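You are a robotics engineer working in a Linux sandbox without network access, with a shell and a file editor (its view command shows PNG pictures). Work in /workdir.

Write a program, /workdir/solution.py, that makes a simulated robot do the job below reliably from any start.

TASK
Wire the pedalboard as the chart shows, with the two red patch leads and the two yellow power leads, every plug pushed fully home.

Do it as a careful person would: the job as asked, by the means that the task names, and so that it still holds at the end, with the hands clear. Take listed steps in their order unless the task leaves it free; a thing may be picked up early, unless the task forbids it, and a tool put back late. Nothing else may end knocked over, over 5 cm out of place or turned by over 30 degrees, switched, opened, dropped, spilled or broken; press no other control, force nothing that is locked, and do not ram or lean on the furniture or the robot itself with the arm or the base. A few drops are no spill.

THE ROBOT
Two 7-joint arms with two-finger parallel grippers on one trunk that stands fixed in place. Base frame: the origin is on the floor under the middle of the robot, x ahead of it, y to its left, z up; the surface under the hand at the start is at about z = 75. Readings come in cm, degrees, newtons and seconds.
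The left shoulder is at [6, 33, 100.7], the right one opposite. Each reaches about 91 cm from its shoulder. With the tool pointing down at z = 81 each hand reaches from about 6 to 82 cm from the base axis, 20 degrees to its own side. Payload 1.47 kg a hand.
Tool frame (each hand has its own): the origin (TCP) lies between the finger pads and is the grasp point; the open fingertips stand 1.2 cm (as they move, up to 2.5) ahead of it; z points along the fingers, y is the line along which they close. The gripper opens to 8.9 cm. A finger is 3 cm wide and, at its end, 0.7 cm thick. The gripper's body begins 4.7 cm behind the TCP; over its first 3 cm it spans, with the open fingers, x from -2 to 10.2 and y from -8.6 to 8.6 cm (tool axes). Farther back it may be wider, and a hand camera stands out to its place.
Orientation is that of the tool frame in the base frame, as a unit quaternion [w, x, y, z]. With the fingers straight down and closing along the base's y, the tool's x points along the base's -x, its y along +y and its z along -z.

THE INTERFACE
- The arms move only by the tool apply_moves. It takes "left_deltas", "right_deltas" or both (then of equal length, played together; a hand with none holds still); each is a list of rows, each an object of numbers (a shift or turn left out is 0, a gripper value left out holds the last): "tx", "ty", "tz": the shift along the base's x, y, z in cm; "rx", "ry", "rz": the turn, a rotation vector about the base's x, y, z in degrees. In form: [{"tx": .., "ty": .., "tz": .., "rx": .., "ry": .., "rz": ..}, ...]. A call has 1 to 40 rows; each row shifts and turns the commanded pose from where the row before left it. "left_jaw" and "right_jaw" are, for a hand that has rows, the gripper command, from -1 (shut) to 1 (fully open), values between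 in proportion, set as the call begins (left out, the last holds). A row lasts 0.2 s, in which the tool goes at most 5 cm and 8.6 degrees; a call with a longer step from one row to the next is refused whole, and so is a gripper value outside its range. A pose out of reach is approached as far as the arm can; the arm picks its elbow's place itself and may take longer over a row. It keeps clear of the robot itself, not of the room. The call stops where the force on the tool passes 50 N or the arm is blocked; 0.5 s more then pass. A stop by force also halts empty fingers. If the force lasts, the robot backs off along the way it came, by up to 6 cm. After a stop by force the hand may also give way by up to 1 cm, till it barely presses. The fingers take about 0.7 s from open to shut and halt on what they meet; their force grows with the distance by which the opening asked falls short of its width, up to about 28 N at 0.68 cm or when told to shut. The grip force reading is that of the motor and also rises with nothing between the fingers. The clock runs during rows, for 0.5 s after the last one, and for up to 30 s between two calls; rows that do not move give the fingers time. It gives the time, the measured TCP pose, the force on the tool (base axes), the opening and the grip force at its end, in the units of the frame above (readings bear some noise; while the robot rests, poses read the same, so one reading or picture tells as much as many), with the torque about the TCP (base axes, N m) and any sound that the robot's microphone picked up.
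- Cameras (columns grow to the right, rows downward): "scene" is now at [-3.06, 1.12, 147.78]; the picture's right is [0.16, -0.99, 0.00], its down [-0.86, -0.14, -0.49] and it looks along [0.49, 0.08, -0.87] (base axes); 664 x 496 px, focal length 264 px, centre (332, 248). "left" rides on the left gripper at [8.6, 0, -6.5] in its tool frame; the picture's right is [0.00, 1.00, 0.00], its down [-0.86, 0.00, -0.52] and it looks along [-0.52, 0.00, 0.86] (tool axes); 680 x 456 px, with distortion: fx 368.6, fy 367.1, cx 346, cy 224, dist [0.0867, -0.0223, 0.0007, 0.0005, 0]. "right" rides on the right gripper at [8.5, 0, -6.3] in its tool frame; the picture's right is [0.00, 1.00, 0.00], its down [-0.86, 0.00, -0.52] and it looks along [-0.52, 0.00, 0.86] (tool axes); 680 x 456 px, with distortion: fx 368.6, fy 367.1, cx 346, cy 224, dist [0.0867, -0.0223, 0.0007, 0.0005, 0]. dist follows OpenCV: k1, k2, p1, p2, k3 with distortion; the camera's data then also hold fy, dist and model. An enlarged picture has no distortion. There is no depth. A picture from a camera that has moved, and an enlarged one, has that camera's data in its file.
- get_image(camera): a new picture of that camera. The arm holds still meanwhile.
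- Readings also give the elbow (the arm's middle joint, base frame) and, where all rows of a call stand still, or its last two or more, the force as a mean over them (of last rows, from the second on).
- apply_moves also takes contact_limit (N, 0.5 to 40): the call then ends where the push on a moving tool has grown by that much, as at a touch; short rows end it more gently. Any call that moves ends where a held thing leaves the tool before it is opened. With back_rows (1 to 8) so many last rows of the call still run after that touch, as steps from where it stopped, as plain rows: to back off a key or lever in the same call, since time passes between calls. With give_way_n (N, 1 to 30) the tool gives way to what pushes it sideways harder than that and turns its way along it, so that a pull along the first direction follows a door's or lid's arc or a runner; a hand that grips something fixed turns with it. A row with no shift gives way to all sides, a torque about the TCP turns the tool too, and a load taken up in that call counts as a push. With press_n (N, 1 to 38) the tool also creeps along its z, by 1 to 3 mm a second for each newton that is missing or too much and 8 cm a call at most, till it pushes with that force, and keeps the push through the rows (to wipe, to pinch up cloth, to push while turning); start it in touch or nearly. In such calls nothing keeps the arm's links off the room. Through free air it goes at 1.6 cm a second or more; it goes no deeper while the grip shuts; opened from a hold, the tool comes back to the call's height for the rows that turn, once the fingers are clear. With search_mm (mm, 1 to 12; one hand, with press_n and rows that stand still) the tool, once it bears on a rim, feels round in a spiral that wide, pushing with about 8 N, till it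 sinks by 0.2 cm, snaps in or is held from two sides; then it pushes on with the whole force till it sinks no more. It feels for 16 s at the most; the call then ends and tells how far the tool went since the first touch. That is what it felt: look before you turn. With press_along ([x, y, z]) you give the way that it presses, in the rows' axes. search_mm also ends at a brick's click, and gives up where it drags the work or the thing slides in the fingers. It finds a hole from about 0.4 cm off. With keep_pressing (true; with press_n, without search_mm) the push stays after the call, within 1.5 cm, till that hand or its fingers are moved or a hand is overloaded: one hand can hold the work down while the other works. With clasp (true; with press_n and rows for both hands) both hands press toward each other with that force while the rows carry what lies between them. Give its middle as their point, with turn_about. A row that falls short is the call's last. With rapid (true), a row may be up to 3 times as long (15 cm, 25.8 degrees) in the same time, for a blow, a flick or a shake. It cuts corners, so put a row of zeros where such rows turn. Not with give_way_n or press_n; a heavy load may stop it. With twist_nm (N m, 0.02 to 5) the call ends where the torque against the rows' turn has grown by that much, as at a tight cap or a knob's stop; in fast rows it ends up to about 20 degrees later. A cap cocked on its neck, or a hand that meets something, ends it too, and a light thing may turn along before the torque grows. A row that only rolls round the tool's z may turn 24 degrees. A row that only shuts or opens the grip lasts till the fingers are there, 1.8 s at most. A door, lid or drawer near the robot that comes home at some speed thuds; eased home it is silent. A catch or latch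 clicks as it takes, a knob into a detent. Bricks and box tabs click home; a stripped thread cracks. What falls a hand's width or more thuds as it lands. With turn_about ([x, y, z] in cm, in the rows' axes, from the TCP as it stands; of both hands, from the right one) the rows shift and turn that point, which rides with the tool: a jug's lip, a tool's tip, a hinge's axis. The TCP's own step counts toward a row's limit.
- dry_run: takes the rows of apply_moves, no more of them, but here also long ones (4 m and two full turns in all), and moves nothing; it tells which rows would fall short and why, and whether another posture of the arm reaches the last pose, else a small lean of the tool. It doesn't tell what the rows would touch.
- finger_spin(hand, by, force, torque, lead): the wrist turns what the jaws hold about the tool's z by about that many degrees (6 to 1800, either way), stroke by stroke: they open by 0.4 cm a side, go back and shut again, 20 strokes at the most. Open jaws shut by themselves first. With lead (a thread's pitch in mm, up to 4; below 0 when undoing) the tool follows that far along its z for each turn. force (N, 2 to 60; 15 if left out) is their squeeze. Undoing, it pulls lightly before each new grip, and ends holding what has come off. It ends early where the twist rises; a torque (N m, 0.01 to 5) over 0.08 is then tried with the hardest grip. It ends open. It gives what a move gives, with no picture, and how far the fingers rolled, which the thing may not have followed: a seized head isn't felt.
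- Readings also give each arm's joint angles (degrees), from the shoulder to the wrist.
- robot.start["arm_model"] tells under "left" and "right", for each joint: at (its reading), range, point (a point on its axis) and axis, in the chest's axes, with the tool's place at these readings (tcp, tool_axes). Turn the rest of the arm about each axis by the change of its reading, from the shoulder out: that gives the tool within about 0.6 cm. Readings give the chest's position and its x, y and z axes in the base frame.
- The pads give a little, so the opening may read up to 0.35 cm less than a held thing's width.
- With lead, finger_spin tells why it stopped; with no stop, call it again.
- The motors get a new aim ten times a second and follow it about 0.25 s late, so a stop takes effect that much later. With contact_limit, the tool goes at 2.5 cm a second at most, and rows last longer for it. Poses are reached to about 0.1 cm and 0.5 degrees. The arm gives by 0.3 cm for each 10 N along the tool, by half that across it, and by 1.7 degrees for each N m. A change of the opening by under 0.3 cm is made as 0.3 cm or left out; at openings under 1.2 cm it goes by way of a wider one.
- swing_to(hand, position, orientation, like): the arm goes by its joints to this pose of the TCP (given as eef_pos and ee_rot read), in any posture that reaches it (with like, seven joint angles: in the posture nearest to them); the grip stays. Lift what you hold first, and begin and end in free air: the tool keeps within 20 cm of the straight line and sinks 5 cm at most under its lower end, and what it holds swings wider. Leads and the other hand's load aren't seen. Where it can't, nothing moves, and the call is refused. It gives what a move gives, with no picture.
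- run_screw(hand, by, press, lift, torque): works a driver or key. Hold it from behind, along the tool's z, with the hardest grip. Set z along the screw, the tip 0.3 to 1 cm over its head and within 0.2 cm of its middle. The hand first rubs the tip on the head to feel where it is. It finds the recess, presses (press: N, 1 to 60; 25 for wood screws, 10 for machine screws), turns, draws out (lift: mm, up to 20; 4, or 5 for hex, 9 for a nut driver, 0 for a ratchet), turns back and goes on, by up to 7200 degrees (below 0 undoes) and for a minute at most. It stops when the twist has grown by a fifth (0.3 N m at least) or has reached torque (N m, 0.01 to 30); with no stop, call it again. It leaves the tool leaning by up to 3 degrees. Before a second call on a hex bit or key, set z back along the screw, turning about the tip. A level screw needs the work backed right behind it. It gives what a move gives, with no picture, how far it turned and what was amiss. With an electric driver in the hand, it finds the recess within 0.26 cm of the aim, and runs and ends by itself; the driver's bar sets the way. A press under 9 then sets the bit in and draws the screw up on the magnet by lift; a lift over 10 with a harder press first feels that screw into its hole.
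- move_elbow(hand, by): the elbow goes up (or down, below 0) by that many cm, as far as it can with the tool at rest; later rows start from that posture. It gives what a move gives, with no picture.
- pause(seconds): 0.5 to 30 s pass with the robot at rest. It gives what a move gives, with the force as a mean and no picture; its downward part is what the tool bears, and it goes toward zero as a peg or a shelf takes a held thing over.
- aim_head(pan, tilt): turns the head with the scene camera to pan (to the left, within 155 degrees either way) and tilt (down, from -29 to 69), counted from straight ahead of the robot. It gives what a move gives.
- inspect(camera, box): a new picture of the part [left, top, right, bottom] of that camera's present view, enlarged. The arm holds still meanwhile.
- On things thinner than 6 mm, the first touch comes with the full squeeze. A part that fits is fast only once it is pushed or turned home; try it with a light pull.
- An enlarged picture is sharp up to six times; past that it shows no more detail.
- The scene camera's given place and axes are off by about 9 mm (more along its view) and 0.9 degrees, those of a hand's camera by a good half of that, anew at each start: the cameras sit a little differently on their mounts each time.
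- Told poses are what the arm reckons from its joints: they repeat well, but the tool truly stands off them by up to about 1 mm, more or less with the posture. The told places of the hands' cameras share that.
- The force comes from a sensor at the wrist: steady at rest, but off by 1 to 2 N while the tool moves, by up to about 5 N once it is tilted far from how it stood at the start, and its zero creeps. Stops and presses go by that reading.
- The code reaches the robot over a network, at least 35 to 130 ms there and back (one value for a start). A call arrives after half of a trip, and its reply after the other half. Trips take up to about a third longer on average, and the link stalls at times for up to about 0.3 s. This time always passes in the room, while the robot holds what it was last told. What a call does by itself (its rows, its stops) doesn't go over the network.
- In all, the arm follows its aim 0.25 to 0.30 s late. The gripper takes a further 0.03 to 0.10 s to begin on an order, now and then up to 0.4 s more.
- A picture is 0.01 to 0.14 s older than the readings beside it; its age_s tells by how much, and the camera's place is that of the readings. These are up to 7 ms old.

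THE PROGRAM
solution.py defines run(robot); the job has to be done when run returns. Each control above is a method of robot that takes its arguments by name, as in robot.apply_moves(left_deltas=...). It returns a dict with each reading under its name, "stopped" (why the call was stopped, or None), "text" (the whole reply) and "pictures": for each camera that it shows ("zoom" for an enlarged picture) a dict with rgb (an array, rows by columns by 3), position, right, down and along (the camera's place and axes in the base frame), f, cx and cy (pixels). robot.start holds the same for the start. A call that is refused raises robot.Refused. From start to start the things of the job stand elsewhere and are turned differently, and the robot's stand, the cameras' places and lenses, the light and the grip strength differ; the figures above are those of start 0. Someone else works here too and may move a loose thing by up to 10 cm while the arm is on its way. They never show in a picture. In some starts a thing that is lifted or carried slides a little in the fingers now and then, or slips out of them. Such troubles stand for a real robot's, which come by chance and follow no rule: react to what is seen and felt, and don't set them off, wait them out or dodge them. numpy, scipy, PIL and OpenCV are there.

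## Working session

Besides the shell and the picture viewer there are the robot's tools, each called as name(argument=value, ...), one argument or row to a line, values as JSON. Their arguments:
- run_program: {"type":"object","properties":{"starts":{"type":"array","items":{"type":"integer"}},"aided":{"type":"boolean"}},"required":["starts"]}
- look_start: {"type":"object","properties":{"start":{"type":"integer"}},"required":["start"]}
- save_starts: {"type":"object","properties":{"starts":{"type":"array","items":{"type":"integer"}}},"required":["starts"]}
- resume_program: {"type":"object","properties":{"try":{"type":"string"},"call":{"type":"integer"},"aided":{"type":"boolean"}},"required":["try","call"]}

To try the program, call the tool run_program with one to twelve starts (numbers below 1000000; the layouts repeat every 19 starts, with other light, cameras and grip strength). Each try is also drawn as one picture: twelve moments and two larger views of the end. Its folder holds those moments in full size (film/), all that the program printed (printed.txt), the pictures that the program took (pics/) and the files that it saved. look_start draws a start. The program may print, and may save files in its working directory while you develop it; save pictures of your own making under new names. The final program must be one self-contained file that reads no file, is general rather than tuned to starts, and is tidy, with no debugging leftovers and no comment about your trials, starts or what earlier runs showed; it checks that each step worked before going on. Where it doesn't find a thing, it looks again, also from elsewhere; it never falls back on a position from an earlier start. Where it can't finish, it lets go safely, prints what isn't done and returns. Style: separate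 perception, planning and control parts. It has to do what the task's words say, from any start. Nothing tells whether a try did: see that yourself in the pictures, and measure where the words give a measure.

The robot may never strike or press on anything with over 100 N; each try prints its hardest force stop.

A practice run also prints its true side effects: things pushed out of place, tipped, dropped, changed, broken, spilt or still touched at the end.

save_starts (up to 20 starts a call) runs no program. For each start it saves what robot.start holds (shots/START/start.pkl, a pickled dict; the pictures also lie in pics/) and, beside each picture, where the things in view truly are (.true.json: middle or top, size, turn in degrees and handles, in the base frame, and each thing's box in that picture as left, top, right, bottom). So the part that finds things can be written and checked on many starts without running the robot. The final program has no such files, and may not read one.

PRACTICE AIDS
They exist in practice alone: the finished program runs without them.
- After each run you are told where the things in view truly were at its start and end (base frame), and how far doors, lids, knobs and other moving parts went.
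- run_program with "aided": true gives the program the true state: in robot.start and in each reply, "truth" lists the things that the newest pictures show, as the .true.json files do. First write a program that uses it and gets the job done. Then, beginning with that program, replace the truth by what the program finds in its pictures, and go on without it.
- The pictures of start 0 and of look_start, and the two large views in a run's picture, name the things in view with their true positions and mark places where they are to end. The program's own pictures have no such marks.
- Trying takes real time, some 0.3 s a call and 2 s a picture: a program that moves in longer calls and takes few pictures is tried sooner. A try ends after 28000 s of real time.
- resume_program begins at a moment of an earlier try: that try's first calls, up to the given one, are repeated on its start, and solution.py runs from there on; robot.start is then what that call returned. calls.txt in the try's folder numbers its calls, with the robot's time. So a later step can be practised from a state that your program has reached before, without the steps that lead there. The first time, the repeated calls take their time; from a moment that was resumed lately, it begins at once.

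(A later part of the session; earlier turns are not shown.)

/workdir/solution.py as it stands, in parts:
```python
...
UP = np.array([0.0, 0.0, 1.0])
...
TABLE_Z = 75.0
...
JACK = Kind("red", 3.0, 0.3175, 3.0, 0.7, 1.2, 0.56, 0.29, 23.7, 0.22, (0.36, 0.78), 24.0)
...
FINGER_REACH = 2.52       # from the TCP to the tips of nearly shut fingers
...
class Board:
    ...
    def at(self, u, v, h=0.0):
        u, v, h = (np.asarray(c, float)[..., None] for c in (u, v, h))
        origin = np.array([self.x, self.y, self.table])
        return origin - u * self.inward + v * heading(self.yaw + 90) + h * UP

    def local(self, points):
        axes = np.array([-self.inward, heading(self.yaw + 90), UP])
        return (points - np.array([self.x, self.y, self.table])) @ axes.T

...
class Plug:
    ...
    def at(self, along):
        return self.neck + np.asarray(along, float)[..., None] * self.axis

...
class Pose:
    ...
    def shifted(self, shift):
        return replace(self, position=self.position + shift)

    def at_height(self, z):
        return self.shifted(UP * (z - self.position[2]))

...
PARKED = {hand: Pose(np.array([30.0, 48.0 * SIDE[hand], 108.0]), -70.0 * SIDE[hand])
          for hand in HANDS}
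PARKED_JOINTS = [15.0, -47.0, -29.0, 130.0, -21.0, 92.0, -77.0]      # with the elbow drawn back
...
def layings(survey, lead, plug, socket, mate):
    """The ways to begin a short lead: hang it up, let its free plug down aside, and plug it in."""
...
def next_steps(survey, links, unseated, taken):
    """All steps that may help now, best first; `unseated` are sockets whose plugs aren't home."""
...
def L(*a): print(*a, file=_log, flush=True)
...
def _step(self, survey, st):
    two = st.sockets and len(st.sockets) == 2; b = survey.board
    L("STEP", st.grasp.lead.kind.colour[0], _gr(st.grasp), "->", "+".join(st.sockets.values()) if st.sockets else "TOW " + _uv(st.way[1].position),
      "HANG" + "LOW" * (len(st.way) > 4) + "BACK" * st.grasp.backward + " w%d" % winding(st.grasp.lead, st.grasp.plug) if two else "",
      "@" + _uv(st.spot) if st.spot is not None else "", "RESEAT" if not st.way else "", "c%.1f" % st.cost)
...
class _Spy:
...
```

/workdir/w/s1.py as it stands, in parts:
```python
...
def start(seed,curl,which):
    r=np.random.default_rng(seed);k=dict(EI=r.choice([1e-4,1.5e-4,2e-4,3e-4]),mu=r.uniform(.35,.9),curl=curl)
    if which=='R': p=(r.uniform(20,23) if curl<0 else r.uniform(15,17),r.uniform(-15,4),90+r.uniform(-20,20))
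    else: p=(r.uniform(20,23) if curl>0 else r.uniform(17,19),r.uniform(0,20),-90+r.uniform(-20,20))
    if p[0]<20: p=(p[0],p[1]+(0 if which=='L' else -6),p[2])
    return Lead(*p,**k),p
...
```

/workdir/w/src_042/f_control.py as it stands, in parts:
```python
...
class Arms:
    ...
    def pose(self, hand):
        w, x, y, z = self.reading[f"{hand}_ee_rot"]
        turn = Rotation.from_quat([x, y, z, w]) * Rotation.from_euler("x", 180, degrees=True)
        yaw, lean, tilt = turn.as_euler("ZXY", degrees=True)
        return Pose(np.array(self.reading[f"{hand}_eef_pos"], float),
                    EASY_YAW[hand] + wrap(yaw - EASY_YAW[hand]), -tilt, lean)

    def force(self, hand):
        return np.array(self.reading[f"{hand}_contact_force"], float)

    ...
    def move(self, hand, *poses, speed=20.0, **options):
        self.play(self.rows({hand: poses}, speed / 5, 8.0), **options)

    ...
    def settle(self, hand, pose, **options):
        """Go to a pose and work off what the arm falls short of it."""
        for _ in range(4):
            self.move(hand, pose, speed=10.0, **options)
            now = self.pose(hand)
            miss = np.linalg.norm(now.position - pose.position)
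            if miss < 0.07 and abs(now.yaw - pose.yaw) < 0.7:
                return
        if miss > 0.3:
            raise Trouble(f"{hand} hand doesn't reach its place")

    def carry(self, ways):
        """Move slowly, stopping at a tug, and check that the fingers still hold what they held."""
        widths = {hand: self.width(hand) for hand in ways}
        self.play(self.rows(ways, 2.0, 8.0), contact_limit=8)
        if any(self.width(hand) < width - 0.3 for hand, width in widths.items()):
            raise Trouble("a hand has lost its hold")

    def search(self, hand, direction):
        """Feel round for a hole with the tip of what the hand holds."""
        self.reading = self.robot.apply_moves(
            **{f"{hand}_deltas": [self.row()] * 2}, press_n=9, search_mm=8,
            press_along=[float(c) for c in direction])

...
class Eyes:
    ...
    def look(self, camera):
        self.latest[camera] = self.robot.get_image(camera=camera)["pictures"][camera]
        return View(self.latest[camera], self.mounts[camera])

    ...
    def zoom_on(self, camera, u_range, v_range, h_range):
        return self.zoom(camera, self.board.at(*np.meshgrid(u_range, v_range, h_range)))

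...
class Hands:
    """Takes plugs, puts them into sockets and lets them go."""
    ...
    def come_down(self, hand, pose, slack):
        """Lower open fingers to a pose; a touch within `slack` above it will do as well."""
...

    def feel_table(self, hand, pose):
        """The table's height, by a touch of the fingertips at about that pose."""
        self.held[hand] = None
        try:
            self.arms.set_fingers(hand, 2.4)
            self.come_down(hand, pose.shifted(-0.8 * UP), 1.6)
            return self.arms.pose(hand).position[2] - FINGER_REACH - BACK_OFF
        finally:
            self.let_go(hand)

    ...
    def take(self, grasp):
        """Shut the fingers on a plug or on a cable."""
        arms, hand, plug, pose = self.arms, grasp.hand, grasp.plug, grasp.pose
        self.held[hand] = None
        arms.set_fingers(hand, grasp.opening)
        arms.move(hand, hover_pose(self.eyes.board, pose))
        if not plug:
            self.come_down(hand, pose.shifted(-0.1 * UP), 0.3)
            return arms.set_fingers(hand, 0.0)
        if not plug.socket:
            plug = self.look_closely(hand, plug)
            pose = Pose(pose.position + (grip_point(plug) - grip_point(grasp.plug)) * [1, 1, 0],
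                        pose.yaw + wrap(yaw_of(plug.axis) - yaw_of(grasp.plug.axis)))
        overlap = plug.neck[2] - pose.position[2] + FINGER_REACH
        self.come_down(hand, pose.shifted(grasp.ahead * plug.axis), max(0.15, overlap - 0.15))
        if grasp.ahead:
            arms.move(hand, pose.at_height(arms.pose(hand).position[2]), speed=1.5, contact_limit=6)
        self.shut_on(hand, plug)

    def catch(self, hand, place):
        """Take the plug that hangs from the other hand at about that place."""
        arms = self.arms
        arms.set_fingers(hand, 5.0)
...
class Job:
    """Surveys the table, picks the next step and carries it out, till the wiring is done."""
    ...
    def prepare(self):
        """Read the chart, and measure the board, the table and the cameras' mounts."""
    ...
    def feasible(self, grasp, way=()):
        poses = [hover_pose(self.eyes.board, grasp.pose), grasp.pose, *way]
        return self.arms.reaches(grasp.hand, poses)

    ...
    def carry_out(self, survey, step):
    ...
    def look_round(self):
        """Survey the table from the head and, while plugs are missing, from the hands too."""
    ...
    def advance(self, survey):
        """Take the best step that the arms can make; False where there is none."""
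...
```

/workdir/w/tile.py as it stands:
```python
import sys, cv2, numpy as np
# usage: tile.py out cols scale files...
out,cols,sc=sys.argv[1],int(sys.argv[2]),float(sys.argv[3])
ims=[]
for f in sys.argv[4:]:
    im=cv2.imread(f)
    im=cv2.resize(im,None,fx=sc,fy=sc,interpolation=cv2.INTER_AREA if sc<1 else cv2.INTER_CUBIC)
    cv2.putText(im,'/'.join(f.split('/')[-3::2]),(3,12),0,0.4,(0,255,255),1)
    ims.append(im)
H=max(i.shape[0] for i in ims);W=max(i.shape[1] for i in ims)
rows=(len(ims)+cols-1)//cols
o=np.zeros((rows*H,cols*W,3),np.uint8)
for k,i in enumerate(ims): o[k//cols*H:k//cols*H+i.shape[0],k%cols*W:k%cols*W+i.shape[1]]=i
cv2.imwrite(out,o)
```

run_program(
  starts=[2,21,40,59,78,97,116,135,154,173],
  aided=true,
)

```text
start 2: the program ran to its end; ended at 132 s after 65 calls; force stops 0; side effects: none; picture: runs/045_start2/film.png
truly, at the start (base frame, cm): red patch lead middle [41.2, 9.7, 75.4]; jack plug middle [42.3, 0.1, 75.7], turned 169.0 degrees; jack plug middle [36.4, 1.3, 75.7], turned 169.0 degrees; red patch lead middle [42.3, -23.0, 75.4]; jack plug middle [36.8, -15.0, 75.7], turned 16.0 degrees; jack plug middle [42.6, -13.4, 75.7], turned 16.0 degrees; yellow power lead middle [27.5, 1.1, 75.2]; power plug middle [28.6, -10.3, 75.5], turned 177.0 degrees; power plug middle [22.6, -10.0, 75.5], turned 177.0 degrees; yellow power lead middle [26.9, -12.3, 75.3]; power plug middle [23.4, -0.8, 75.5], turned -2.0 degrees; power plug middle [29.4, -1.0, 75.5], turned -2.0 degrees; pedalboard middle [53.7, -2.6, 79.7], turned -89.0 degrees
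truly, at the end (base frame, cm): red patch lead middle [41.2, 9.7, 75.4]; jack plug middle [42.3, 0.1, 75.7], turned 169.0 degrees; jack plug middle [36.4, 1.3, 75.7], turned 169.0 degrees; red patch lead middle [42.3, -23.0, 75.4]; jack plug middle [36.8, -15.0, 75.7], turned 16.0 degrees; jack plug middle [42.6, -13.4, 75.7], turned 16.0 degrees; yellow power lead middle [30.3, 3.7, 75.2]; power plug middle [37.3, -5.3, 75.6], turned -143.0 degrees; power plug middle [36.0, -5.8, 75.5], turned -129.0 degrees; yellow power lead middle [33.5, -29.0, 75.3]; power plug middle [29.3, -17.7, 75.5], turned -173.0 degrees; power plug middle [31.3, -18.6, 75.5], turned 21.0 degrees; purple key switch middle [40.7, -47.8, 76.5], turned -180.0 degrees; blue key switch middle [44.9, -52.2, 76.5], turned 0.0 degrees; switch rack middle [44.9, -50.0, 75.5], turned -90.0 degrees; orange key switch middle [49.1, -47.8, 76.5], turned -90.0 degrees

start 21: the program ran to its end; ended at 170 s after 82 calls; force stops 0; side effects: none; picture: runs/045_start21/film.png
truly, at the start (base frame, cm): red patch lead middle [41.2, 9.7, 75.4]; jack plug middle [42.3, 0.1, 75.7], turned 169.0 degrees; jack plug middle [36.4, 1.3, 75.7], turned 169.0 degrees; red patch lead middle [42.3, -23.0, 75.4]; jack plug middle [36.8, -15.0, 75.7], turned 16.0 degrees; jack plug middle [42.6, -13.4, 75.7], turned 16.0 degrees; yellow power lead middle [27.5, 1.1, 75.2]; power plug middle [28.6, -10.3, 75.5], turned 177.0 degrees; power plug middle [22.6, -10.0, 75.5], turned 177.0 degrees; yellow power lead middle [26.9, -12.3, 75.3]; power plug middle [23.4, -0.8, 75.5], turned -2.0 degrees; power plug middle [29.4, -1.0, 75.5], turned -2.0 degrees; pedalboard middle [53.7,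 -2.6, 79.7], turned -89.0 degrees
truly, at the end (base frame, cm): red patch lead middle [41.2, 9.7, 75.4]; jack plug middle [42.3, 0.1, 75.7], turned 169.0 degrees; jack plug middle [36.4, 1.3, 75.7], turned 169.0 degrees; red patch lead middle [42.3, -23.0, 75.4]; jack plug middle [36.8, -15.0, 75.7], turned 16.0 degrees; jack plug middle [42.6, -13.4, 75.7], turned 16.0 degrees; yellow power lead middle [32.9, 17.2, 75.3]; power plug middle [23.0, 12.5, 75.5], turned 121.0 degrees; power plug middle [29.8, 5.8, 75.5], turned 170.0 degrees; yellow power lead middle [30.9, 1.7, 75.3]; power plug middle [31.2, 13.7, 75.5], turned -7.0 degrees; power plug middle [21.9, 7.5, 75.5], turned 57.0 degrees; purple key switch middle [40.7, -47.8, 76.5], turned -180.0 degrees; blue key switch middle [44.9, -52.2, 76.5], turned 0.0 degrees; switch rack middle [44.9, -50.0, 75.5], turned -90.0 degrees; orange key switch middle [49.1, -47.8, 76.5], turned -90.0 degrees

start 40: the program crashed; ended at 182 s after 94 calls; force stops 0; side effects: pedal power b on the floor; pedal power a on the floor; pedal power b on the floor; picture: runs/045_start40/film.png
truly, at the start (base frame, cm): red patch lead middle [41.2, 9.7, 75.4]; jack plug middle [42.3, 0.1, 75.7], turned 169.0 degrees; jack plug middle [36.4, 1.3, 75.7], turned 169.0 degrees; red patch lead middle [42.3, -23.0, 75.4]; jack plug middle [36.8, -15.0, 75.7], turned 16.0 degrees; jack plug middle [42.6, -13.4, 75.7], turned 16.0 degrees; yellow power lead middle [27.5, 1.1, 75.2]; power plug middle [28.6, -10.3, 75.5], turned 177.0 degrees; power plug middle [22.6, -10.0, 75.5], turned 177.0 degrees; yellow power lead middle [26.9, -12.3, 75.3]; power plug middle [23.4, -0.8, 75.5], turned -2.0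 degrees; power plug middle [29.4, -1.0, 75.5], turned -2.0 degrees; pedalboard middle [53.7, -2.6, 79.7], turned -89.0 degrees; purple key switch middle [40.7, -47.8, 76.5], turned -180.0 degrees; orange key switch middle [49.1, -47.8, 76.5], turned -90.0 degrees; wiring chart middle [75.8, 2.8, 88.3], turned -98.0 degrees
truly, at the end (base frame, cm): red patch lead middle [41.2, 9.7, 75.4]; jack plug middle [42.3, 0.1, 75.7], turned 169.0 degrees; jack plug middle [36.4, 1.3, 75.7], turned 169.0 degrees; red patch lead middle [42.3, -23.0, 75.4]; jack plug middle [36.8, -15.0, 75.7], turned 16.0 degrees; jack plug middle [42.6, -13.4, 75.7], turned 16.0 degrees; purple key switch middle [40.7, -47.8, 76.5], turned -180.0 degrees; switch rack middle [44.9, -50.0, 75.5], turned -90.0 degrees; orange key switch middle [49.1, -47.8, 76.5], turned -90.0 degrees; blue key switch middle [44.9, -52.2, 76.5], turned 0.0 degrees; pedalboard middle [53.7, -2.6, 79.7], turned -89.0 degrees; keypad case middle [45.9, -66.0, 76.7], turned -90.0 degrees
Traceback (most recent call last):
  File "solution.py", line 2317, in run
    s = job.look_round()
  File "solution.py", line 2135, in look_round
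    survey = self.eyes.survey(self.known)
  File "solution.py", line 2193, in g
    r = f(*a, **k)
  File "solution.py", line 1801, in survey
    self.board = replace(self.seek_board(), table=self.board.table)
                         ~~~~~~~~~~~~~~~^^
  File "solution.py", line 1758, in seek_board
    raise Trouble("the pedalboard isn't in view")
<run_path>.Trouble: the pedalboard isn't in view

start 59: the program ran to its end; ended at 185 s after 92 calls; force stops 0; side effects: pedal power a on the floor; pedal power b on the floor; picture: runs/045_start59/film.png
truly, at the start (base frame, cm): red patch lead middle [41.2, 9.7, 75.4]; jack plug middle [42.3, 0.1, 75.7], turned 169.0 degrees; jack plug middle [36.4, 1.3, 75.7], turned 169.0 degrees; red patch lead middle [42.3, -23.0, 75.4]; jack plug middle [36.8, -15.0, 75.7], turned 16.0 degrees; jack plug middle [42.6, -13.4, 75.7], turned 16.0 degrees; yellow power lead middle [27.5, 1.1, 75.2]; power plug middle [28.6, -10.3, 75.5], turned 177.0 degrees; power plug middle [22.6, -10.0, 75.5], turned 177.0 degrees; yellow power lead middle [26.9, -12.3, 75.3]; power plug middle [23.4, -0.8, 75.5], turned -2.0 degrees; power plug middle [29.4, -1.0, 75.5], turned -2.0 degrees; pedalboard middle [53.7, -2.6, 79.7], turned -89.0 degrees; purple key switch middle [40.7, -47.8, 76.5], turned -180.0 degrees; orange key switch middle [49.1, -47.8, 76.5], turned -90.0 degrees; switch rack middle [44.9, -50.0, 75.5], turned -90.0 degrees
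truly, at the end (base frame, cm): red patch lead middle [41.3, 9.7, 75.4]; jack plug middle [42.3, 0.1, 75.7], turned 169.0 degrees; jack plug middle [37.4, 1.1, 75.7], turned 174.0 degrees; red patch lead middle [42.3, -23.0, 75.4]; jack plug middle [36.8, -15.0, 75.7], turned 16.0 degrees; jack plug middle [42.6, -13.4, 75.7], turned 16.0 degrees; yellow power lead middle [36.6, 17.8, 75.4]; power plug middle [35.7, 5.5, 75.5], turned -5.0 degrees; power plug middle [25.7, 22.1, 75.5], turned -127.0 degrees; power plug middle [20.4, -19.3, 0.5], turned 115.0 degrees; power plug middle [22.2, -14.1, 0.5], turned 134.0 degrees; purple key switch middle [40.7, -47.8, 76.5], turned -180.0 degrees; blue key switch middle [44.9, -52.2, 76.5], turned 0.0 degrees; switch rack middle [44.9, -50.0, 75.5], turned -90.0 degrees; orange key switch middle [49.1, -47.8, 76.5], turned -90.0 degrees; keypad case middle [45.9, -66.0, 76.7], turned -90.0 degrees

start 78: the program crashed; ended at 147 s after 75 calls; force stops 0; side effects: pedal power b on the floor; pedal power a on the floor; picture: runs/045_start78/film.png
truly, at the start (base frame, cm): red patch lead middle [41.2, 9.7, 75.4]; jack plug middle [42.3, 0.1, 75.7], turned 169.0 degrees; jack plug middle [36.4, 1.3, 75.7], turned 169.0 degrees; red patch lead middle [42.3, -23.0, 75.4]; jack plug middle [36.8, -15.0, 75.7], turned 16.0 degrees; jack plug middle [42.6, -13.4, 75.7], turned 16.0 degrees; yellow power lead middle [27.5, 1.1, 75.2]; power plug middle [28.6, -10.3, 75.5], turned 177.0 degrees; power plug middle [22.6, -10.0, 75.5], turned 177.0 degrees; yellow power lead middle [26.9, -12.3, 75.3]; power plug middle [23.4, -0.8, 75.5], turned -2.0 degrees; power plug middle [29.4, -1.0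, 75.5], turned -2.0 degrees; pedalboard middle [53.7, -2.6, 79.7], turned -89.0 degrees; purple key switch middle [40.7, -47.8, 76.5], turned -180.0 degrees; orange key switch middle [49.1, -47.8, 76.5], turned -90.0 degrees; switch rack middle [44.9, -50.0, 75.5], turned -90.0 degrees
truly, at the end (base frame, cm): red patch lead middle [41.2, 9.7, 75.4]; jack plug middle [42.3, 0.1, 75.7], turned 169.0 degrees; jack plug middle [36.4, 1.3, 75.7], turned 169.0 degrees; red patch lead middle [42.3, -23.0, 75.4]; jack plug middle [36.8, -15.0, 75.7], turned 16.0 degrees; jack plug middle [42.6, -13.4, 75.7], turned 16.0 degrees; yellow power lead middle [26.2, -17.8, 1.6]; power plug middle [19.9, -29.8, 0.5], turned 134.0 degrees; purple key switch middle [40.7, -47.8, 76.5], turned -180.0 degrees; blue key switch middle [44.9, -52.2, 76.5], turned 0.0 degrees; switch rack middle [44.9, -50.0, 75.5], turned -90.0 degrees; orange key switch middle [49.1, -47.8, 76.5], turned -90.0 degrees; keypad case middle [45.9, -66.0, 76.7], turned -90.0 degrees
Traceback (most recent call last):
  File "solution.py", line 2312, in run
    lead = max((l for l in s.leads if l.kind is POWER), key=lambda l: side * b.local(l.cable.mean(0))[1])
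ValueError: max() iterable argument is empty

start 97: the program ran to its end; ended at 134 s after 67 calls; force stops 0; side effects: none; picture: runs/045_start97/film.png
truly, at the start (base frame, cm): red patch lead middle [41.2, 9.7, 75.4]; jack plug middle [42.3, 0.1, 75.7], turned 169.0 degrees; jack plug middle [36.4, 1.3, 75.7], turned 169.0 degrees; red patch lead middle [42.3, -23.0, 75.4]; jack plug middle [36.8, -15.0, 75.7], turned 16.0 degrees; jack plug middle [42.6, -13.4, 75.7], turned 16.0 degrees; yellow power lead middle [27.5, 1.1, 75.2]; power plug middle [28.6, -10.3, 75.5], turned 177.0 degrees; power plug middle [22.6, -10.0, 75.5], turned 177.0 degrees; yellow power lead middle [26.9, -12.3, 75.3]; power plug middle [23.4, -0.8, 75.5], turned -2.0 degrees; power plug middle [29.4, -1.0, 75.5], turned -2.0 degrees; pedalboard middle [53.7, -2.6, 79.7], turned -89.0 degrees; purple key switch middle [40.7, -47.8, 76.5], turned -180.0 degrees; orange key switch middle [49.1, -47.8, 76.5], turned -90.0 degrees; switch rack middle [44.9, -50.0, 75.5], turned -90.0 degrees
truly, at the end (base frame, cm): red patch lead middle [41.2, 9.7, 75.4]; jack plug middle [42.3, 0.1, 75.7], turned 169.0 degrees; jack plug middle [36.4, 1.3, 75.7], turned 169.0 degrees; red patch lead middle [42.3, -23.0, 75.4]; jack plug middle [36.8, -15.0, 75.7], turned 16.0 degrees; jack plug middle [42.6, -13.4, 75.7], turned 16.0 degrees; yellow power lead middle [25.9, -0.2, 75.2]; power plug middle [30.4, -10.7, 75.5], turned -161.0 degrees; power plug middle [28.4, -11.3, 75.5], turned -148.0 degrees; yellow power lead middle [33.8, -29.6, 75.3]; power plug middle [25.4, -19.7, 75.5], turned 31.0 degrees; power plug middle [28.9, -21.6, 75.5], turned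 48.0 degrees; purple key switch middle [40.7, -47.8, 76.5], turned -180.0 degrees; blue key switch middle [44.9, -52.2, 76.5], turned 0.0 degrees; switch rack middle [44.9, -50.0, 75.5], turned -90.0 degrees; orange key switch middle [49.1, -47.8, 76.5], turned -90.0 degrees

start 116: the program crashed; ended at 150 s after 76 calls; force stops 0; side effects: pedal power a on the floor; pedal power b on the floor; pedal power b on the floor; picture: runs/045_start116/film.png
truly, at the start (base frame, cm): red patch lead middle [41.2, 9.7, 75.4]; jack plug middle [42.3, 0.1, 75.7], turned 169.0 degrees; jack plug middle [36.4, 1.3, 75.7], turned 169.0 degrees; red patch lead middle [42.3, -23.0, 75.4]; jack plug middle [36.8, -15.0, 75.7], turned 16.0 degrees; jack plug middle [42.6, -13.4, 75.7], turned 16.0 degrees; yellow power lead middle [27.5, 1.1, 75.2]; power plug middle [28.6, -10.3, 75.5], turned 177.0 degrees; power plug middle [22.6, -10.0, 75.5], turned 177.0 degrees; yellow power lead middle [26.9, -12.3, 75.3]; power plug middle [23.4, -0.8, 75.5], turned -2.0 degrees; power plug middle [29.4, -1.0, 75.5], turned -2.0 degrees; pedalboard middle [53.7, -2.7, 79.7], turned -89.0 degrees; wiring chart middle [75.8, 2.8, 88.3], turned -98.0 degrees
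truly, at the end (base frame, cm): red patch lead middle [41.2, 9.7, 75.4]; jack plug middle [42.3, 0.1, 75.7], turned 169.0 degrees; jack plug middle [36.6, 1.2, 75.7], turned 171.0 degrees; red patch lead middle [42.3, -23.0, 75.4]; jack plug middle [36.8, -15.0, 75.7], turned 16.0 degrees; jack plug middle [42.6, -13.4, 75.7], turned 16.0 degrees; yellow power lead middle [21.8, 8.5, 4.0]; yellow power lead middle [25.0, -3.0, 2.4]; power plug middle [17.7, -15.2, 0.5], turned -36.0 degrees; purple key switch middle [40.7, -47.8, 76.5], turned -180.0 degrees; blue key switch middle [44.9, -52.2, 76.5], turned 0.0 degrees; switch rack middle [44.9, -50.0, 75.5], turned -90.0 degrees; orange key switch middle [49.1, -47.8, 76.5], turned -90.0 degrees; keypad case middle [45.9, -66.0, 76.7], turned -90.0 degrees
Traceback (most recent call last):
  File "solution.py", line 2312, in run
    lead = max((l for l in s.leads if l.kind is POWER), key=lambda l: side * b.local(l.cable.mean(0))[1])
ValueError: max() iterable argument is empty

start 135: the program ran to its end; ended at 130 s after 64 calls; force stops 0; side effects: none; picture: runs/045_start135/film.png
truly, at the start (base frame, cm): red patch lead middle [41.2, 9.7, 75.4]; jack plug middle [42.3, 0.1, 75.7], turned 169.0 degrees; jack plug middle [36.4, 1.3, 75.7], turned 169.0 degrees; red patch lead middle [42.3, -23.0, 75.4]; jack plug middle [36.8, -15.0, 75.7], turned 16.0 degrees; jack plug middle [42.6, -13.4, 75.7], turned 16.0 degrees; yellow power lead middle [27.5, 1.1, 75.2]; power plug middle [28.6, -10.3, 75.5], turned 177.0 degrees; power plug middle [22.6, -10.0, 75.5], turned 177.0 degrees; yellow power lead middle [26.9, -12.3, 75.3]; power plug middle [23.4, -0.8, 75.5], turned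 -2.0 degrees; power plug middle [29.4, -1.0, 75.5], turned -2.0 degrees; pedalboard middle [53.7, -2.6, 79.7], turned -89.0 degrees; purple key switch middle [40.7, -47.8, 76.5], turned -180.0 degrees; orange key switch middle [49.1, -47.8, 76.5], turned -90.0 degrees; switch rack middle [44.9, -50.0, 75.5], turned -90.0 degrees
truly, at the end (base frame, cm): red patch lead middle [42.0, 9.3, 75.4]; jack plug middle [42.5, 0.1, 75.7], turned 169.0 degrees; jack plug middle [40.8, 0.4, 75.7], turned -172.0 degrees; red patch lead middle [42.3, -23.1, 75.4]; jack plug middle [36.8, -15.0, 75.7], turned 16.0 degrees; jack plug middle [42.6, -13.5, 75.7], turned 16.0 degrees; yellow power lead middle [39.1, 18.4, 75.3]; power plug middle [41.2, 7.0, 75.5], turned -179.0 degrees; power plug middle [38.9, 7.1, 75.5], turned -164.0 degrees; yellow power lead middle [37.3, -8.2, 75.5]; power plug middle [26.9, -4.0, 75.5], turned -98.0 degrees; power plug middle [38.2, 3.1, 75.5], turned 178.0 degrees; purple key switch middle [40.7, -47.8, 76.5], turned -180.0 degrees; blue key switch middle [44.9, -52.2, 76.5], turned 0.0 degrees; switch rack middle [44.9, -50.0, 75.5], turned -90.0 degrees; orange key switch middle [49.1, -47.8, 76.5], turned -90.0 degrees

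start 154: the program ran to its end; ended at 163 s after 82 calls; force stops 0; side effects: pedal power lead is still touched; picture: runs/045_start154/film.png
truly, at the start (base frame, cm): red patch lead middle [41.2, 9.7, 75.4]; jack plug middle [42.3, 0.1, 75.7], turned 169.0 degrees; jack plug middle [36.4, 1.3, 75.7], turned 169.0 degrees; red patch lead middle [42.3, -23.0, 75.4]; jack plug middle [36.8, -15.0, 75.7], turned 16.0 degrees; jack plug middle [42.6, -13.4, 75.7], turned 16.0 degrees; yellow power lead middle [27.5, 1.1, 75.2]; power plug middle [28.6, -10.3, 75.5], turned 177.0 degrees; power plug middle [22.6, -10.0, 75.5], turned 177.0 degrees; yellow power lead middle [26.9, -12.3, 75.3]; power plug middle [23.4, -0.8, 75.5], turned -2.0 degrees; power plug middle [29.4, -1.0, 75.5], turned -2.0 degrees; pedalboard middle [53.7, -2.6, 79.7], turned -89.0 degrees; purple key switch middle [40.7, -47.8, 76.5], turned -180.0 degrees; orange key switch middle [49.1, -47.8, 76.5], turned -90.0 degrees; switch rack middle [44.9, -50.0, 75.5], turned -90.0 degrees
truly, at the end (base frame, cm): red patch lead middle [41.2, 9.7, 75.4]; jack plug middle [42.3, 0.1, 75.7], turned 169.0 degrees; jack plug middle [36.5, 1.3, 75.7], turned 169.0 degrees; red patch lead middle [42.3, -23.0, 75.4]; jack plug middle [36.8, -15.0, 75.7], turned 16.0 degrees; jack plug middle [42.6, -13.4, 75.7], turned 16.0 degrees; yellow power lead middle [29.8, -4.6, 75.2]; power plug middle [22.3, -13.4, 75.5], turned 139.0 degrees; power plug middle [21.7, -11.9, 75.5], turned 159.0 degrees; yellow power lead middle [15.4, -7.4, 75.0]; power plug middle [21.8, 1.6, 75.5], turned 161.0 degrees; power plug middle [26.1, -11.1, 75.8], turned 84.0 degrees; purple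 key switch middle [40.7, -47.8, 76.5], turned -180.0 degrees; blue key switch middle [44.9, -52.2, 76.5], turned 0.0 degrees; switch rack middle [44.9, -50.0, 75.5], turned -90.0 degrees; orange key switch middle [49.1, -47.8, 76.5], turned -90.0 degrees

start 173: the program crashed; ended at 147 s after 77 calls; force stops 0; side effects: pedal power a on the floor; pedal power b on the floor; picture: runs/045_start173/film.png
truly, at the start (base frame, cm): red patch lead middle [41.2, 9.7, 75.4]; jack plug middle [42.3, 0.1, 75.7], turned 169.0 degrees; jack plug middle [36.4, 1.3, 75.7], turned 169.0 degrees; red patch lead middle [42.3, -23.0, 75.4]; jack plug middle [36.8, -15.0, 75.7], turned 16.0 degrees; jack plug middle [42.6, -13.4, 75.7], turned 16.0 degrees; yellow power lead middle [27.5, 1.1, 75.2]; power plug middle [28.6, -10.3, 75.5], turned 177.0 degrees; power plug middle [22.6, -10.0, 75.5], turned 177.0 degrees; yellow power lead middle [26.9, -12.3, 75.3]; power plug middle [23.4, -0.8, 75.5], turned -2.0 degrees; power plug middle [29.4, -1.0, 75.5], turned -2.0 degrees; pedalboard middle [53.7, -2.6, 79.7], turned -89.0 degrees
truly, at the end (base frame, cm): red patch lead middle [41.2, 9.7, 75.4]; jack plug middle [42.3, 0.1, 75.7], turned 169.0 degrees; jack plug middle [36.4, 1.3, 75.7], turned 169.0 degrees; red patch lead middle [42.3, -23.0, 75.4]; jack plug middle [36.8, -15.0, 75.7], turned 16.0 degrees; jack plug middle [42.6, -13.4, 75.7], turned 16.0 degrees; yellow power lead middle [18.8, -0.8, 7.3]; yellow power lead middle [15.0, -24.1, 1.9]; power plug middle [20.3, -12.7, 5.3], turned 144.0 degrees; purple key switch middle [40.7, -47.8, 76.5], turned -180.0 degrees; blue key switch middle [44.9, -52.2, 76.5],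 turned 0.0 degrees; switch rack middle [44.9, -50.0, 75.5], turned -90.0 degrees; orange key switch middle [49.1, -47.8, 76.5], turned -90.0 degrees; keypad case middle [45.9, -66.0, 76.7], turned -90.0 degrees
Traceback (most recent call last):
  File "solution.py", line 2312, in run
    lead = max((l for l in s.leads if l.kind is POWER), key=lambda l: side * b.local(l.cable.mean(0))[1])
ValueError: max() iterable argument is empty
```

```bash
cd /workdir && python3 - <<'E' 2>/dev/null
import cv2, numpy as np, glob,re
ims=[]
for s in (2,97,135,21,40,59,154,78,116,173):
    t=open(f'runs/045_start{s}/log.txt').read()
    v=re.search(r'VARIANT.*',t).group(0); print(s,v,re.findall(r'  z (\S{5})',t), re.findall(r'TROUBLE.{30}',t)[1:])
    ks=[int(k) for k in re.findall(r'^SURVEY (\d+)',t,re.M)][2:]
    for k in ks:
        im=cv2.imread(f'runs/045_start{s}/sv{k:02d}.jpg')
        c=im[60:450,60:990].copy(); c=cv2.resize(c,None,fx=0.5,fy=0.5,interpolation=cv2.INTER_AREA)
        cv2.putText(c,f'{s}/{k} {v[8:]}',(3,14),0,0.45,(0,255,255),1); ims.append(c)
while len(ims)%4: ims.append(ims[0]*0)
cv2.imwrite('w/t.png',np.vstack([np.hstack(ims[i:i+4]) for i in range(0,len(ims),4)]))
E
```

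```text
2 VARIANT bunch False side -1 angle 30 ['-0.07'] []
97 VARIANT bunch False side -1 angle 30 ['0.010'] ['TROUBLE 57 stopped in row 14 (right h']
135 VARIANT bunch False side 1 angle 30 ['-0.04'] []
21 VARIANT bunch True side 1 angle 30 ['-0.06', '-0.09'] ['TROUBLE 72 stopped in row 14 (left ha']
40 VARIANT bunch True side -1 angle 30 ['-0.10', '-0.06'] ['TROUBLE 73 stopped in row 11 (left ha', "TROUBLE 94 the pedalboard isn't in vi"]
59 VARIANT bunch True side 1 angle 30 ['-0.10', '-0.08'] []
154 VARIANT bunch True side -1 angle 30 ['-0.05', '-0.04'] ['TROUBLE 74 stopped in row 8 (left han']
78 VARIANT bunch True side -1 angle 30 ['-0.09'] []
116 VARIANT bunch True side -1 angle 30 ['-0.07'] []
173 VARIANT bunch True side 1 angle 10 ['-0.10'] []
```

View /workdir/w/t.png

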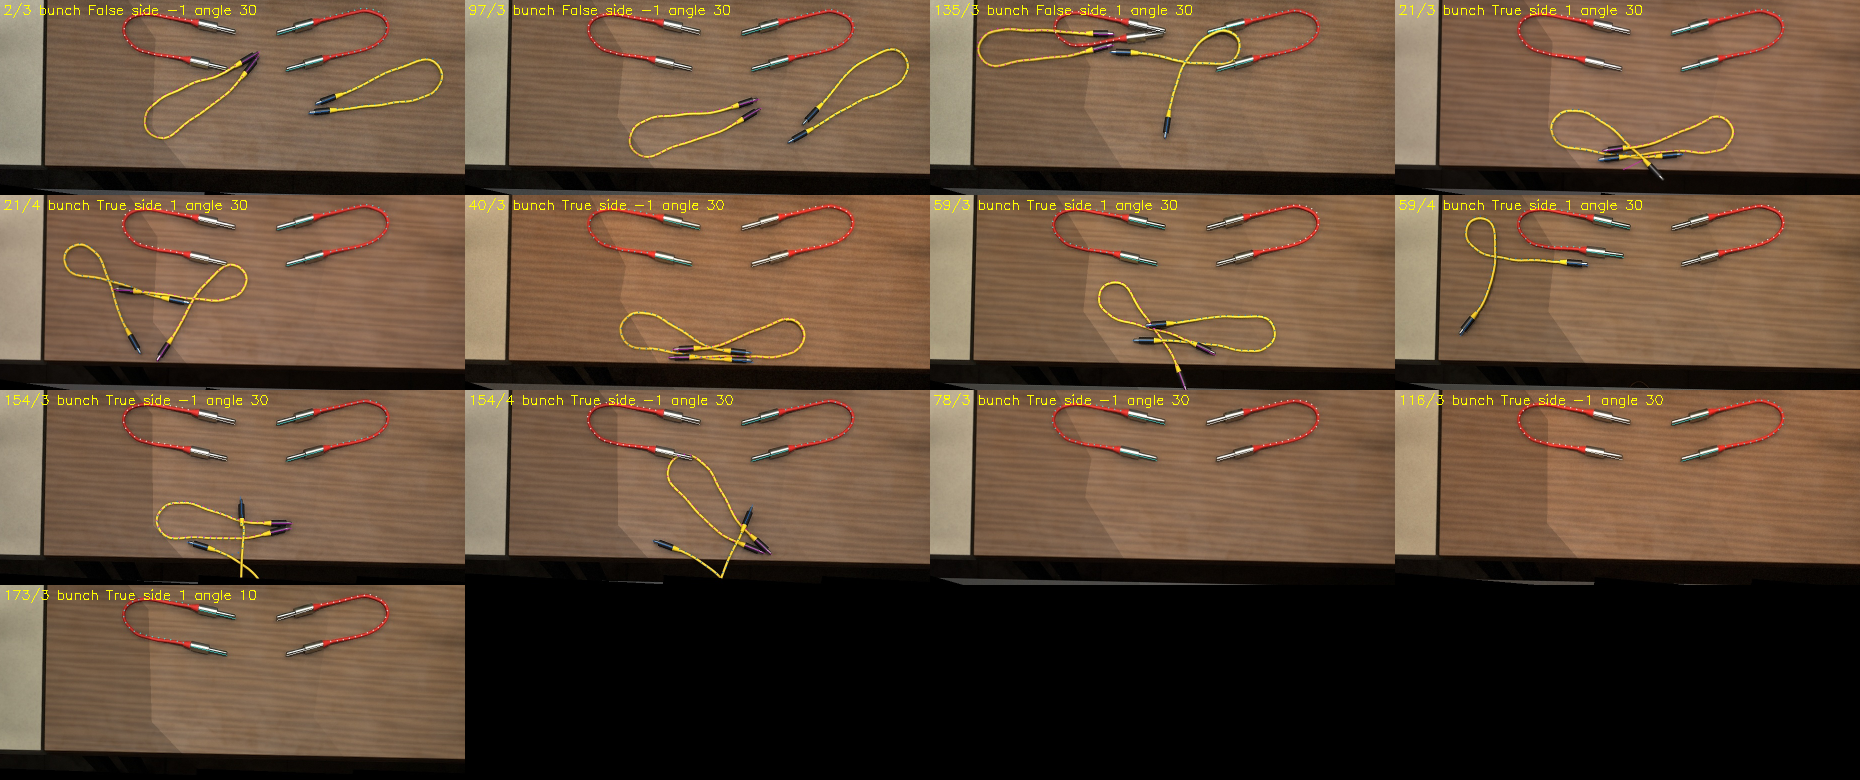

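```bash
cd /workdir && tail -n 12 runs/045_start40/log.txt | cut -c1-330; for s in 21 154 97; do grep TROUBLE runs/045_start$s/log.txt | cut -c1-250; done; python3 w/tile.py w/t.png 3 0.7 runs/045_start40/film/{07,08,09,10,11}_*.png $(ls runs/045_start40/pics/*zoom.png | tail -n 3 | head -n 1)
```

```text
SURVEY 2 call 51 t 91.2 board 47.56 -2.80 1.29 ['r:(10.6,6.7,-103)-(4.7,5.4,-104)', 'r:(4.6,-12.9,106)-(10.4,-14.5,106)', 'y:(24.2,1.5,88)-(18.2,1.2,88)', 'y:(19.0,-6.1,-95)-(25.0,-5.7,-96)'] {}
  z -0.10999999999999943
    park left [-10.09, 49.2, 119.7] [37.1, -58.0, -38.1, 128.7, -32.1, 101.0, -62.1]
SURVEY 3 call 66 t 133.5 board 47.56 -2.80 1.29 ['r:(10.6,6.7,-103)-(4.7,5.4,-104)', 'r:(10.4,-14.5,107)-(4.6,-12.9,107)', 'y:(25.8,-5.3,-94)-(27.1,-5.5,-96)', 'y:(25.3,0.6,92)-(26.8,1.3,89)'] {}
ROOM [np.float64(0.1), np.float64(0.37), np.float64(0.69), np.float64(0.91), np.float64(0.7)]
  [67] ['heard: thud, thud, thud']
  z -0.06999999999999318
  [73] ["stopped in row 11 (left hand): the force on the tool changed by as much as was asked; the commanded pose now lies on the row's line, as far along as the tool got"]
  TROUBLE 73 stopped in row 11 (left hand): the force on the tool changed by as much as was asked; the commanded pose now lies on the row's line, as far along as the tool got
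  swing left
    park left [17.39, 6.1, 106.29] [65.9, 69.1, 6.7, 24.8, -6.6, 86.0, 79.6]
  TROUBLE 94 the pedalboard isn't in view
  TROUBLE 41 stopped in row 10 (left hand): the force on the tool changed by as much as was asked; the commanded pose now lies on the row's line, as far along as the tool got
  TROUBLE 72 stopped in row 14 (left hand): the force on the tool changed by as much as was asked; the commanded pose now lies on the row's line, as far along as the tool got
  TROUBLE 42 stopped in row 11 (left hand): the force on the tool changed by as much as was asked; the commanded pose now lies on the row's line, as far along as the tool got
  TROUBLE 74 stopped in row 8 (left hand): the force on the tool changed by as much as was asked; the commanded pose now lies on the row's line, as far along as the tool got
  TROUBLE 43 stopped in row 10 (left hand): the force on the tool changed by as much as was asked; the commanded pose now lies on the row's line, as far along as the tool got
  TROUBLE 57 stopped in row 14 (right hand): the force on the tool changed by as much as was asked; the commanded pose now lies on the row's line, as far along as the tool got
```

View /workdir/w/t.png

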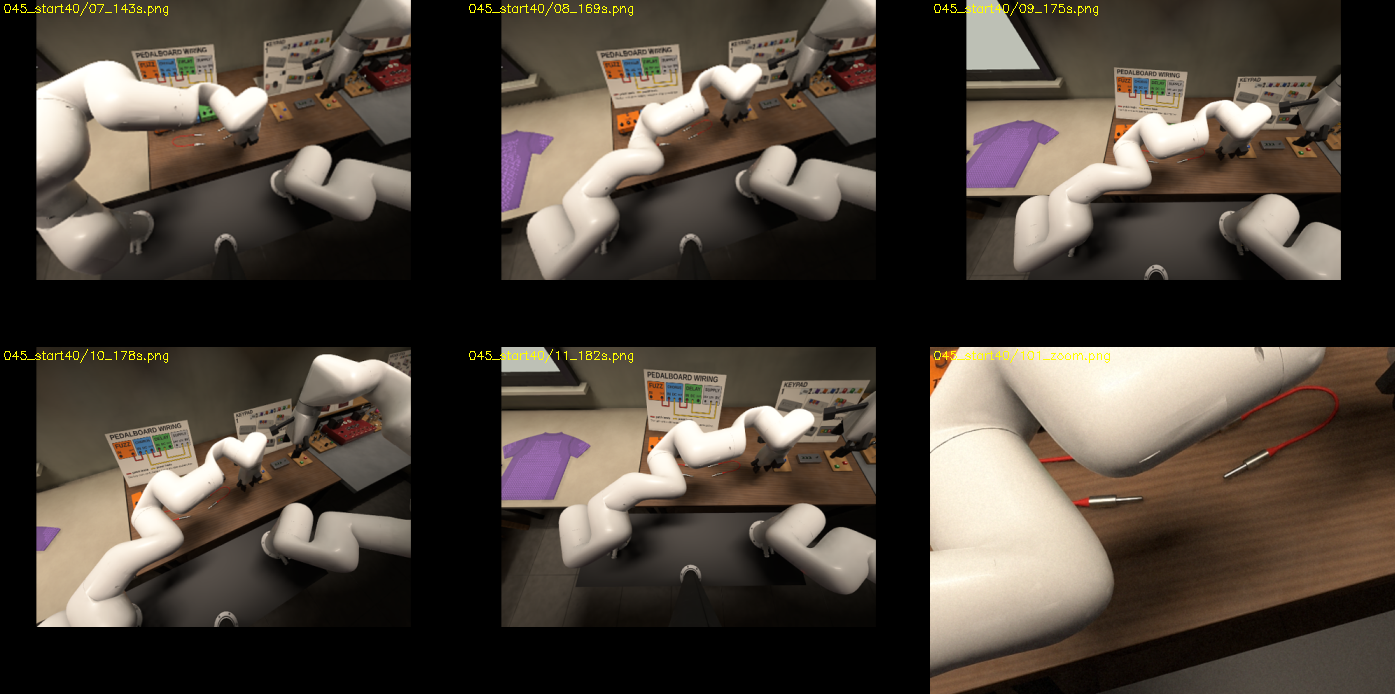

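```bash
cd /workdir && python3 - <<'E'
import re
def sub(f,a,b):
    t=open(f).read(); assert t.count(a)==1,(f,a,t.count(a)); open(f,'w').write(t.replace(a,b))
F='src/f_control.py'
sub(F,'''        now = self.pose(hand)
        if np.linalg.norm(now.position - PARKED[hand].position) > 1:
            self.move(hand, now.at_height(max(now.position[2], TABLE_Z + 18)), PARKED[hand])
        if abs(np.subtract(self.reading[f"{hand}_joint angles"], PARKED_JOINTS)).max() > 36:
            self.reading = self.robot.swing_to(
                hand=hand, position=list(self.reading[f"{hand}_eef_pos"]),
                orientation=list(self.reading[f"{hand}_ee_rot"]), like=PARKED_JOINTS)
''','''        now, goal = self.pose(hand), PARKED[hand]
        if np.linalg.norm(now.position - goal.position) > 1:
            self.move(hand, now.at_height(max(now.position[2], TABLE_Z + 18)), goal)
        if abs(np.subtract(self.reading[f"{hand}_joint angles"], PARKED_JOINTS)).max() > 36:
            turn = np.roll(Rotation.from_matrix(goal.axes).as_quat(), 1)
            self.reading = self.robot.swing_to(hand=hand, position=goal.position.tolist(),
                                               orientation=turn.tolist(), like=PARKED_JOINTS)
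''')
sub(F,'''    def feel_table(self, hand, pose):''','''    def touch_down(self, hand, pose):
        """Lower the fingers onto the table at about a pose, so that no cable fits under them."""
        self.come_down(hand, pose.at_height(self.eyes.board.table + FINGER_REACH - 0.5), 0.75)

    def feel_table(self, hand, pose):''')
sub(F,'''            self.come_down(hand, pose.shifted(-0.1 * UP), 0.3)
''','''            self.touch_down(hand, pose)
''')
sub(F,'''        overlap = plug.neck[2] - pose.position[2] + FINGER_REACH
        self.come_down(hand, pose.shifted(grasp.ahead * plug.axis), max(0.15, overlap - 0.15))
        if grasp.ahead:
            arms.move(hand, pose.at_height(arms.pose(hand).position[2]), speed=1.5, contact_limit=6)
''','''        if grasp.ahead:
            self.touch_down(hand, pose.shifted(grasp.ahead * plug.axis))
            arms.move(hand, pose.at_height(arms.pose(hand).position[2]), speed=1.5, contact_limit=6)
        else:
            overlap = plug.neck[2] - pose.position[2] + FINGER_REACH
            self.come_down(hand, pose, max(0.15, overlap - 0.15))
''')
E
cat > w/diag6.py <<'E'

# ---- diagnostic: lay the right red lead further aside, finish it, hang a yellow lead ----
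import zlib
def run(robot):
    robot = _Spy(robot); job = Job(robot); job.prepare(); arms, hands, eyes = job.arms, job.hands, job.eyes
    code = zlib.crc32(robot.start["pictures"]["scene"]["rgb"].tobytes())
    su, aside = ((12, 22), (12, 24), (10.5, 22), (10.5, 24), (12, 26))[code % 5]
    L("VARIANT u", su, "aside", aside)
    s = job.look_round(); b = s.board
    lead = min((l for l in s.leads if l.kind is JACK), key=lambda l: b.local(l.cable.mean(0))[1])
    plug = max(lead.plugs, key=lambda p: b.local(p.neck)[0])
    st = min((x for x in layings(s, lead, plug, "delay IN", "chorus OUT") if b.local(x.spot)[1] < -5), key=lambda x: x.cost)
    shift = b.at(su, -2.4 - aside) - st.spot
    st.spot = st.spot + shift; st.way[1:3] = [p.shifted(shift) for p in st.way[1:3]]
    plug_in = Hands.plug_in
    def shot(name): cv2.imwrite(name, eyes.zoom_on("scene", (0, 30), (-30, 12), (0, 6)).rgb[:, :, ::-1])
    def spy(self, hand, socket):
        shot("standoff.jpg"); Hands.plug_in = plug_in; return plug_in(self, hand, socket)
    Hands.plug_in = spy
    with suppress(*job.troubles): job.carry_out(s, st)
    s = job.look_round()
    job.links = [l for l in job.links if "delay IN" in l]; job.advance(s)
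    s = job.look_round()
    steps = [x for x in next_steps(s, [("chorus DC", "supply 9V"), ("delay DC", "supply 12V")], [], []) if x.sockets and job.feasible(x.grasp, x.way)]
    st = steps[0]; _step(job, s, st)
    with suppress(*job.troubles):
        hands.take(st.grasp); L("  z", arms.pose(st.grasp.hand).position[2] - FINGER_REACH - b.table, arms.force(st.grasp.hand))
        cv2.imwrite("took.jpg", eyes.look(st.grasp.hand).rgb[:, :, ::-1])
        arms.carry({st.grasp.hand: st.way}); arms.reading = robot.pause(seconds=5.0)
    shot("hung.jpg")
    L("END real %.0f s" % (_time.time() - _S["t0"]))
E
./build.sh && cat w/diag6.py >> solution.py && python3 -m py_compile solution.py
```

```text
2297 solution.py
```

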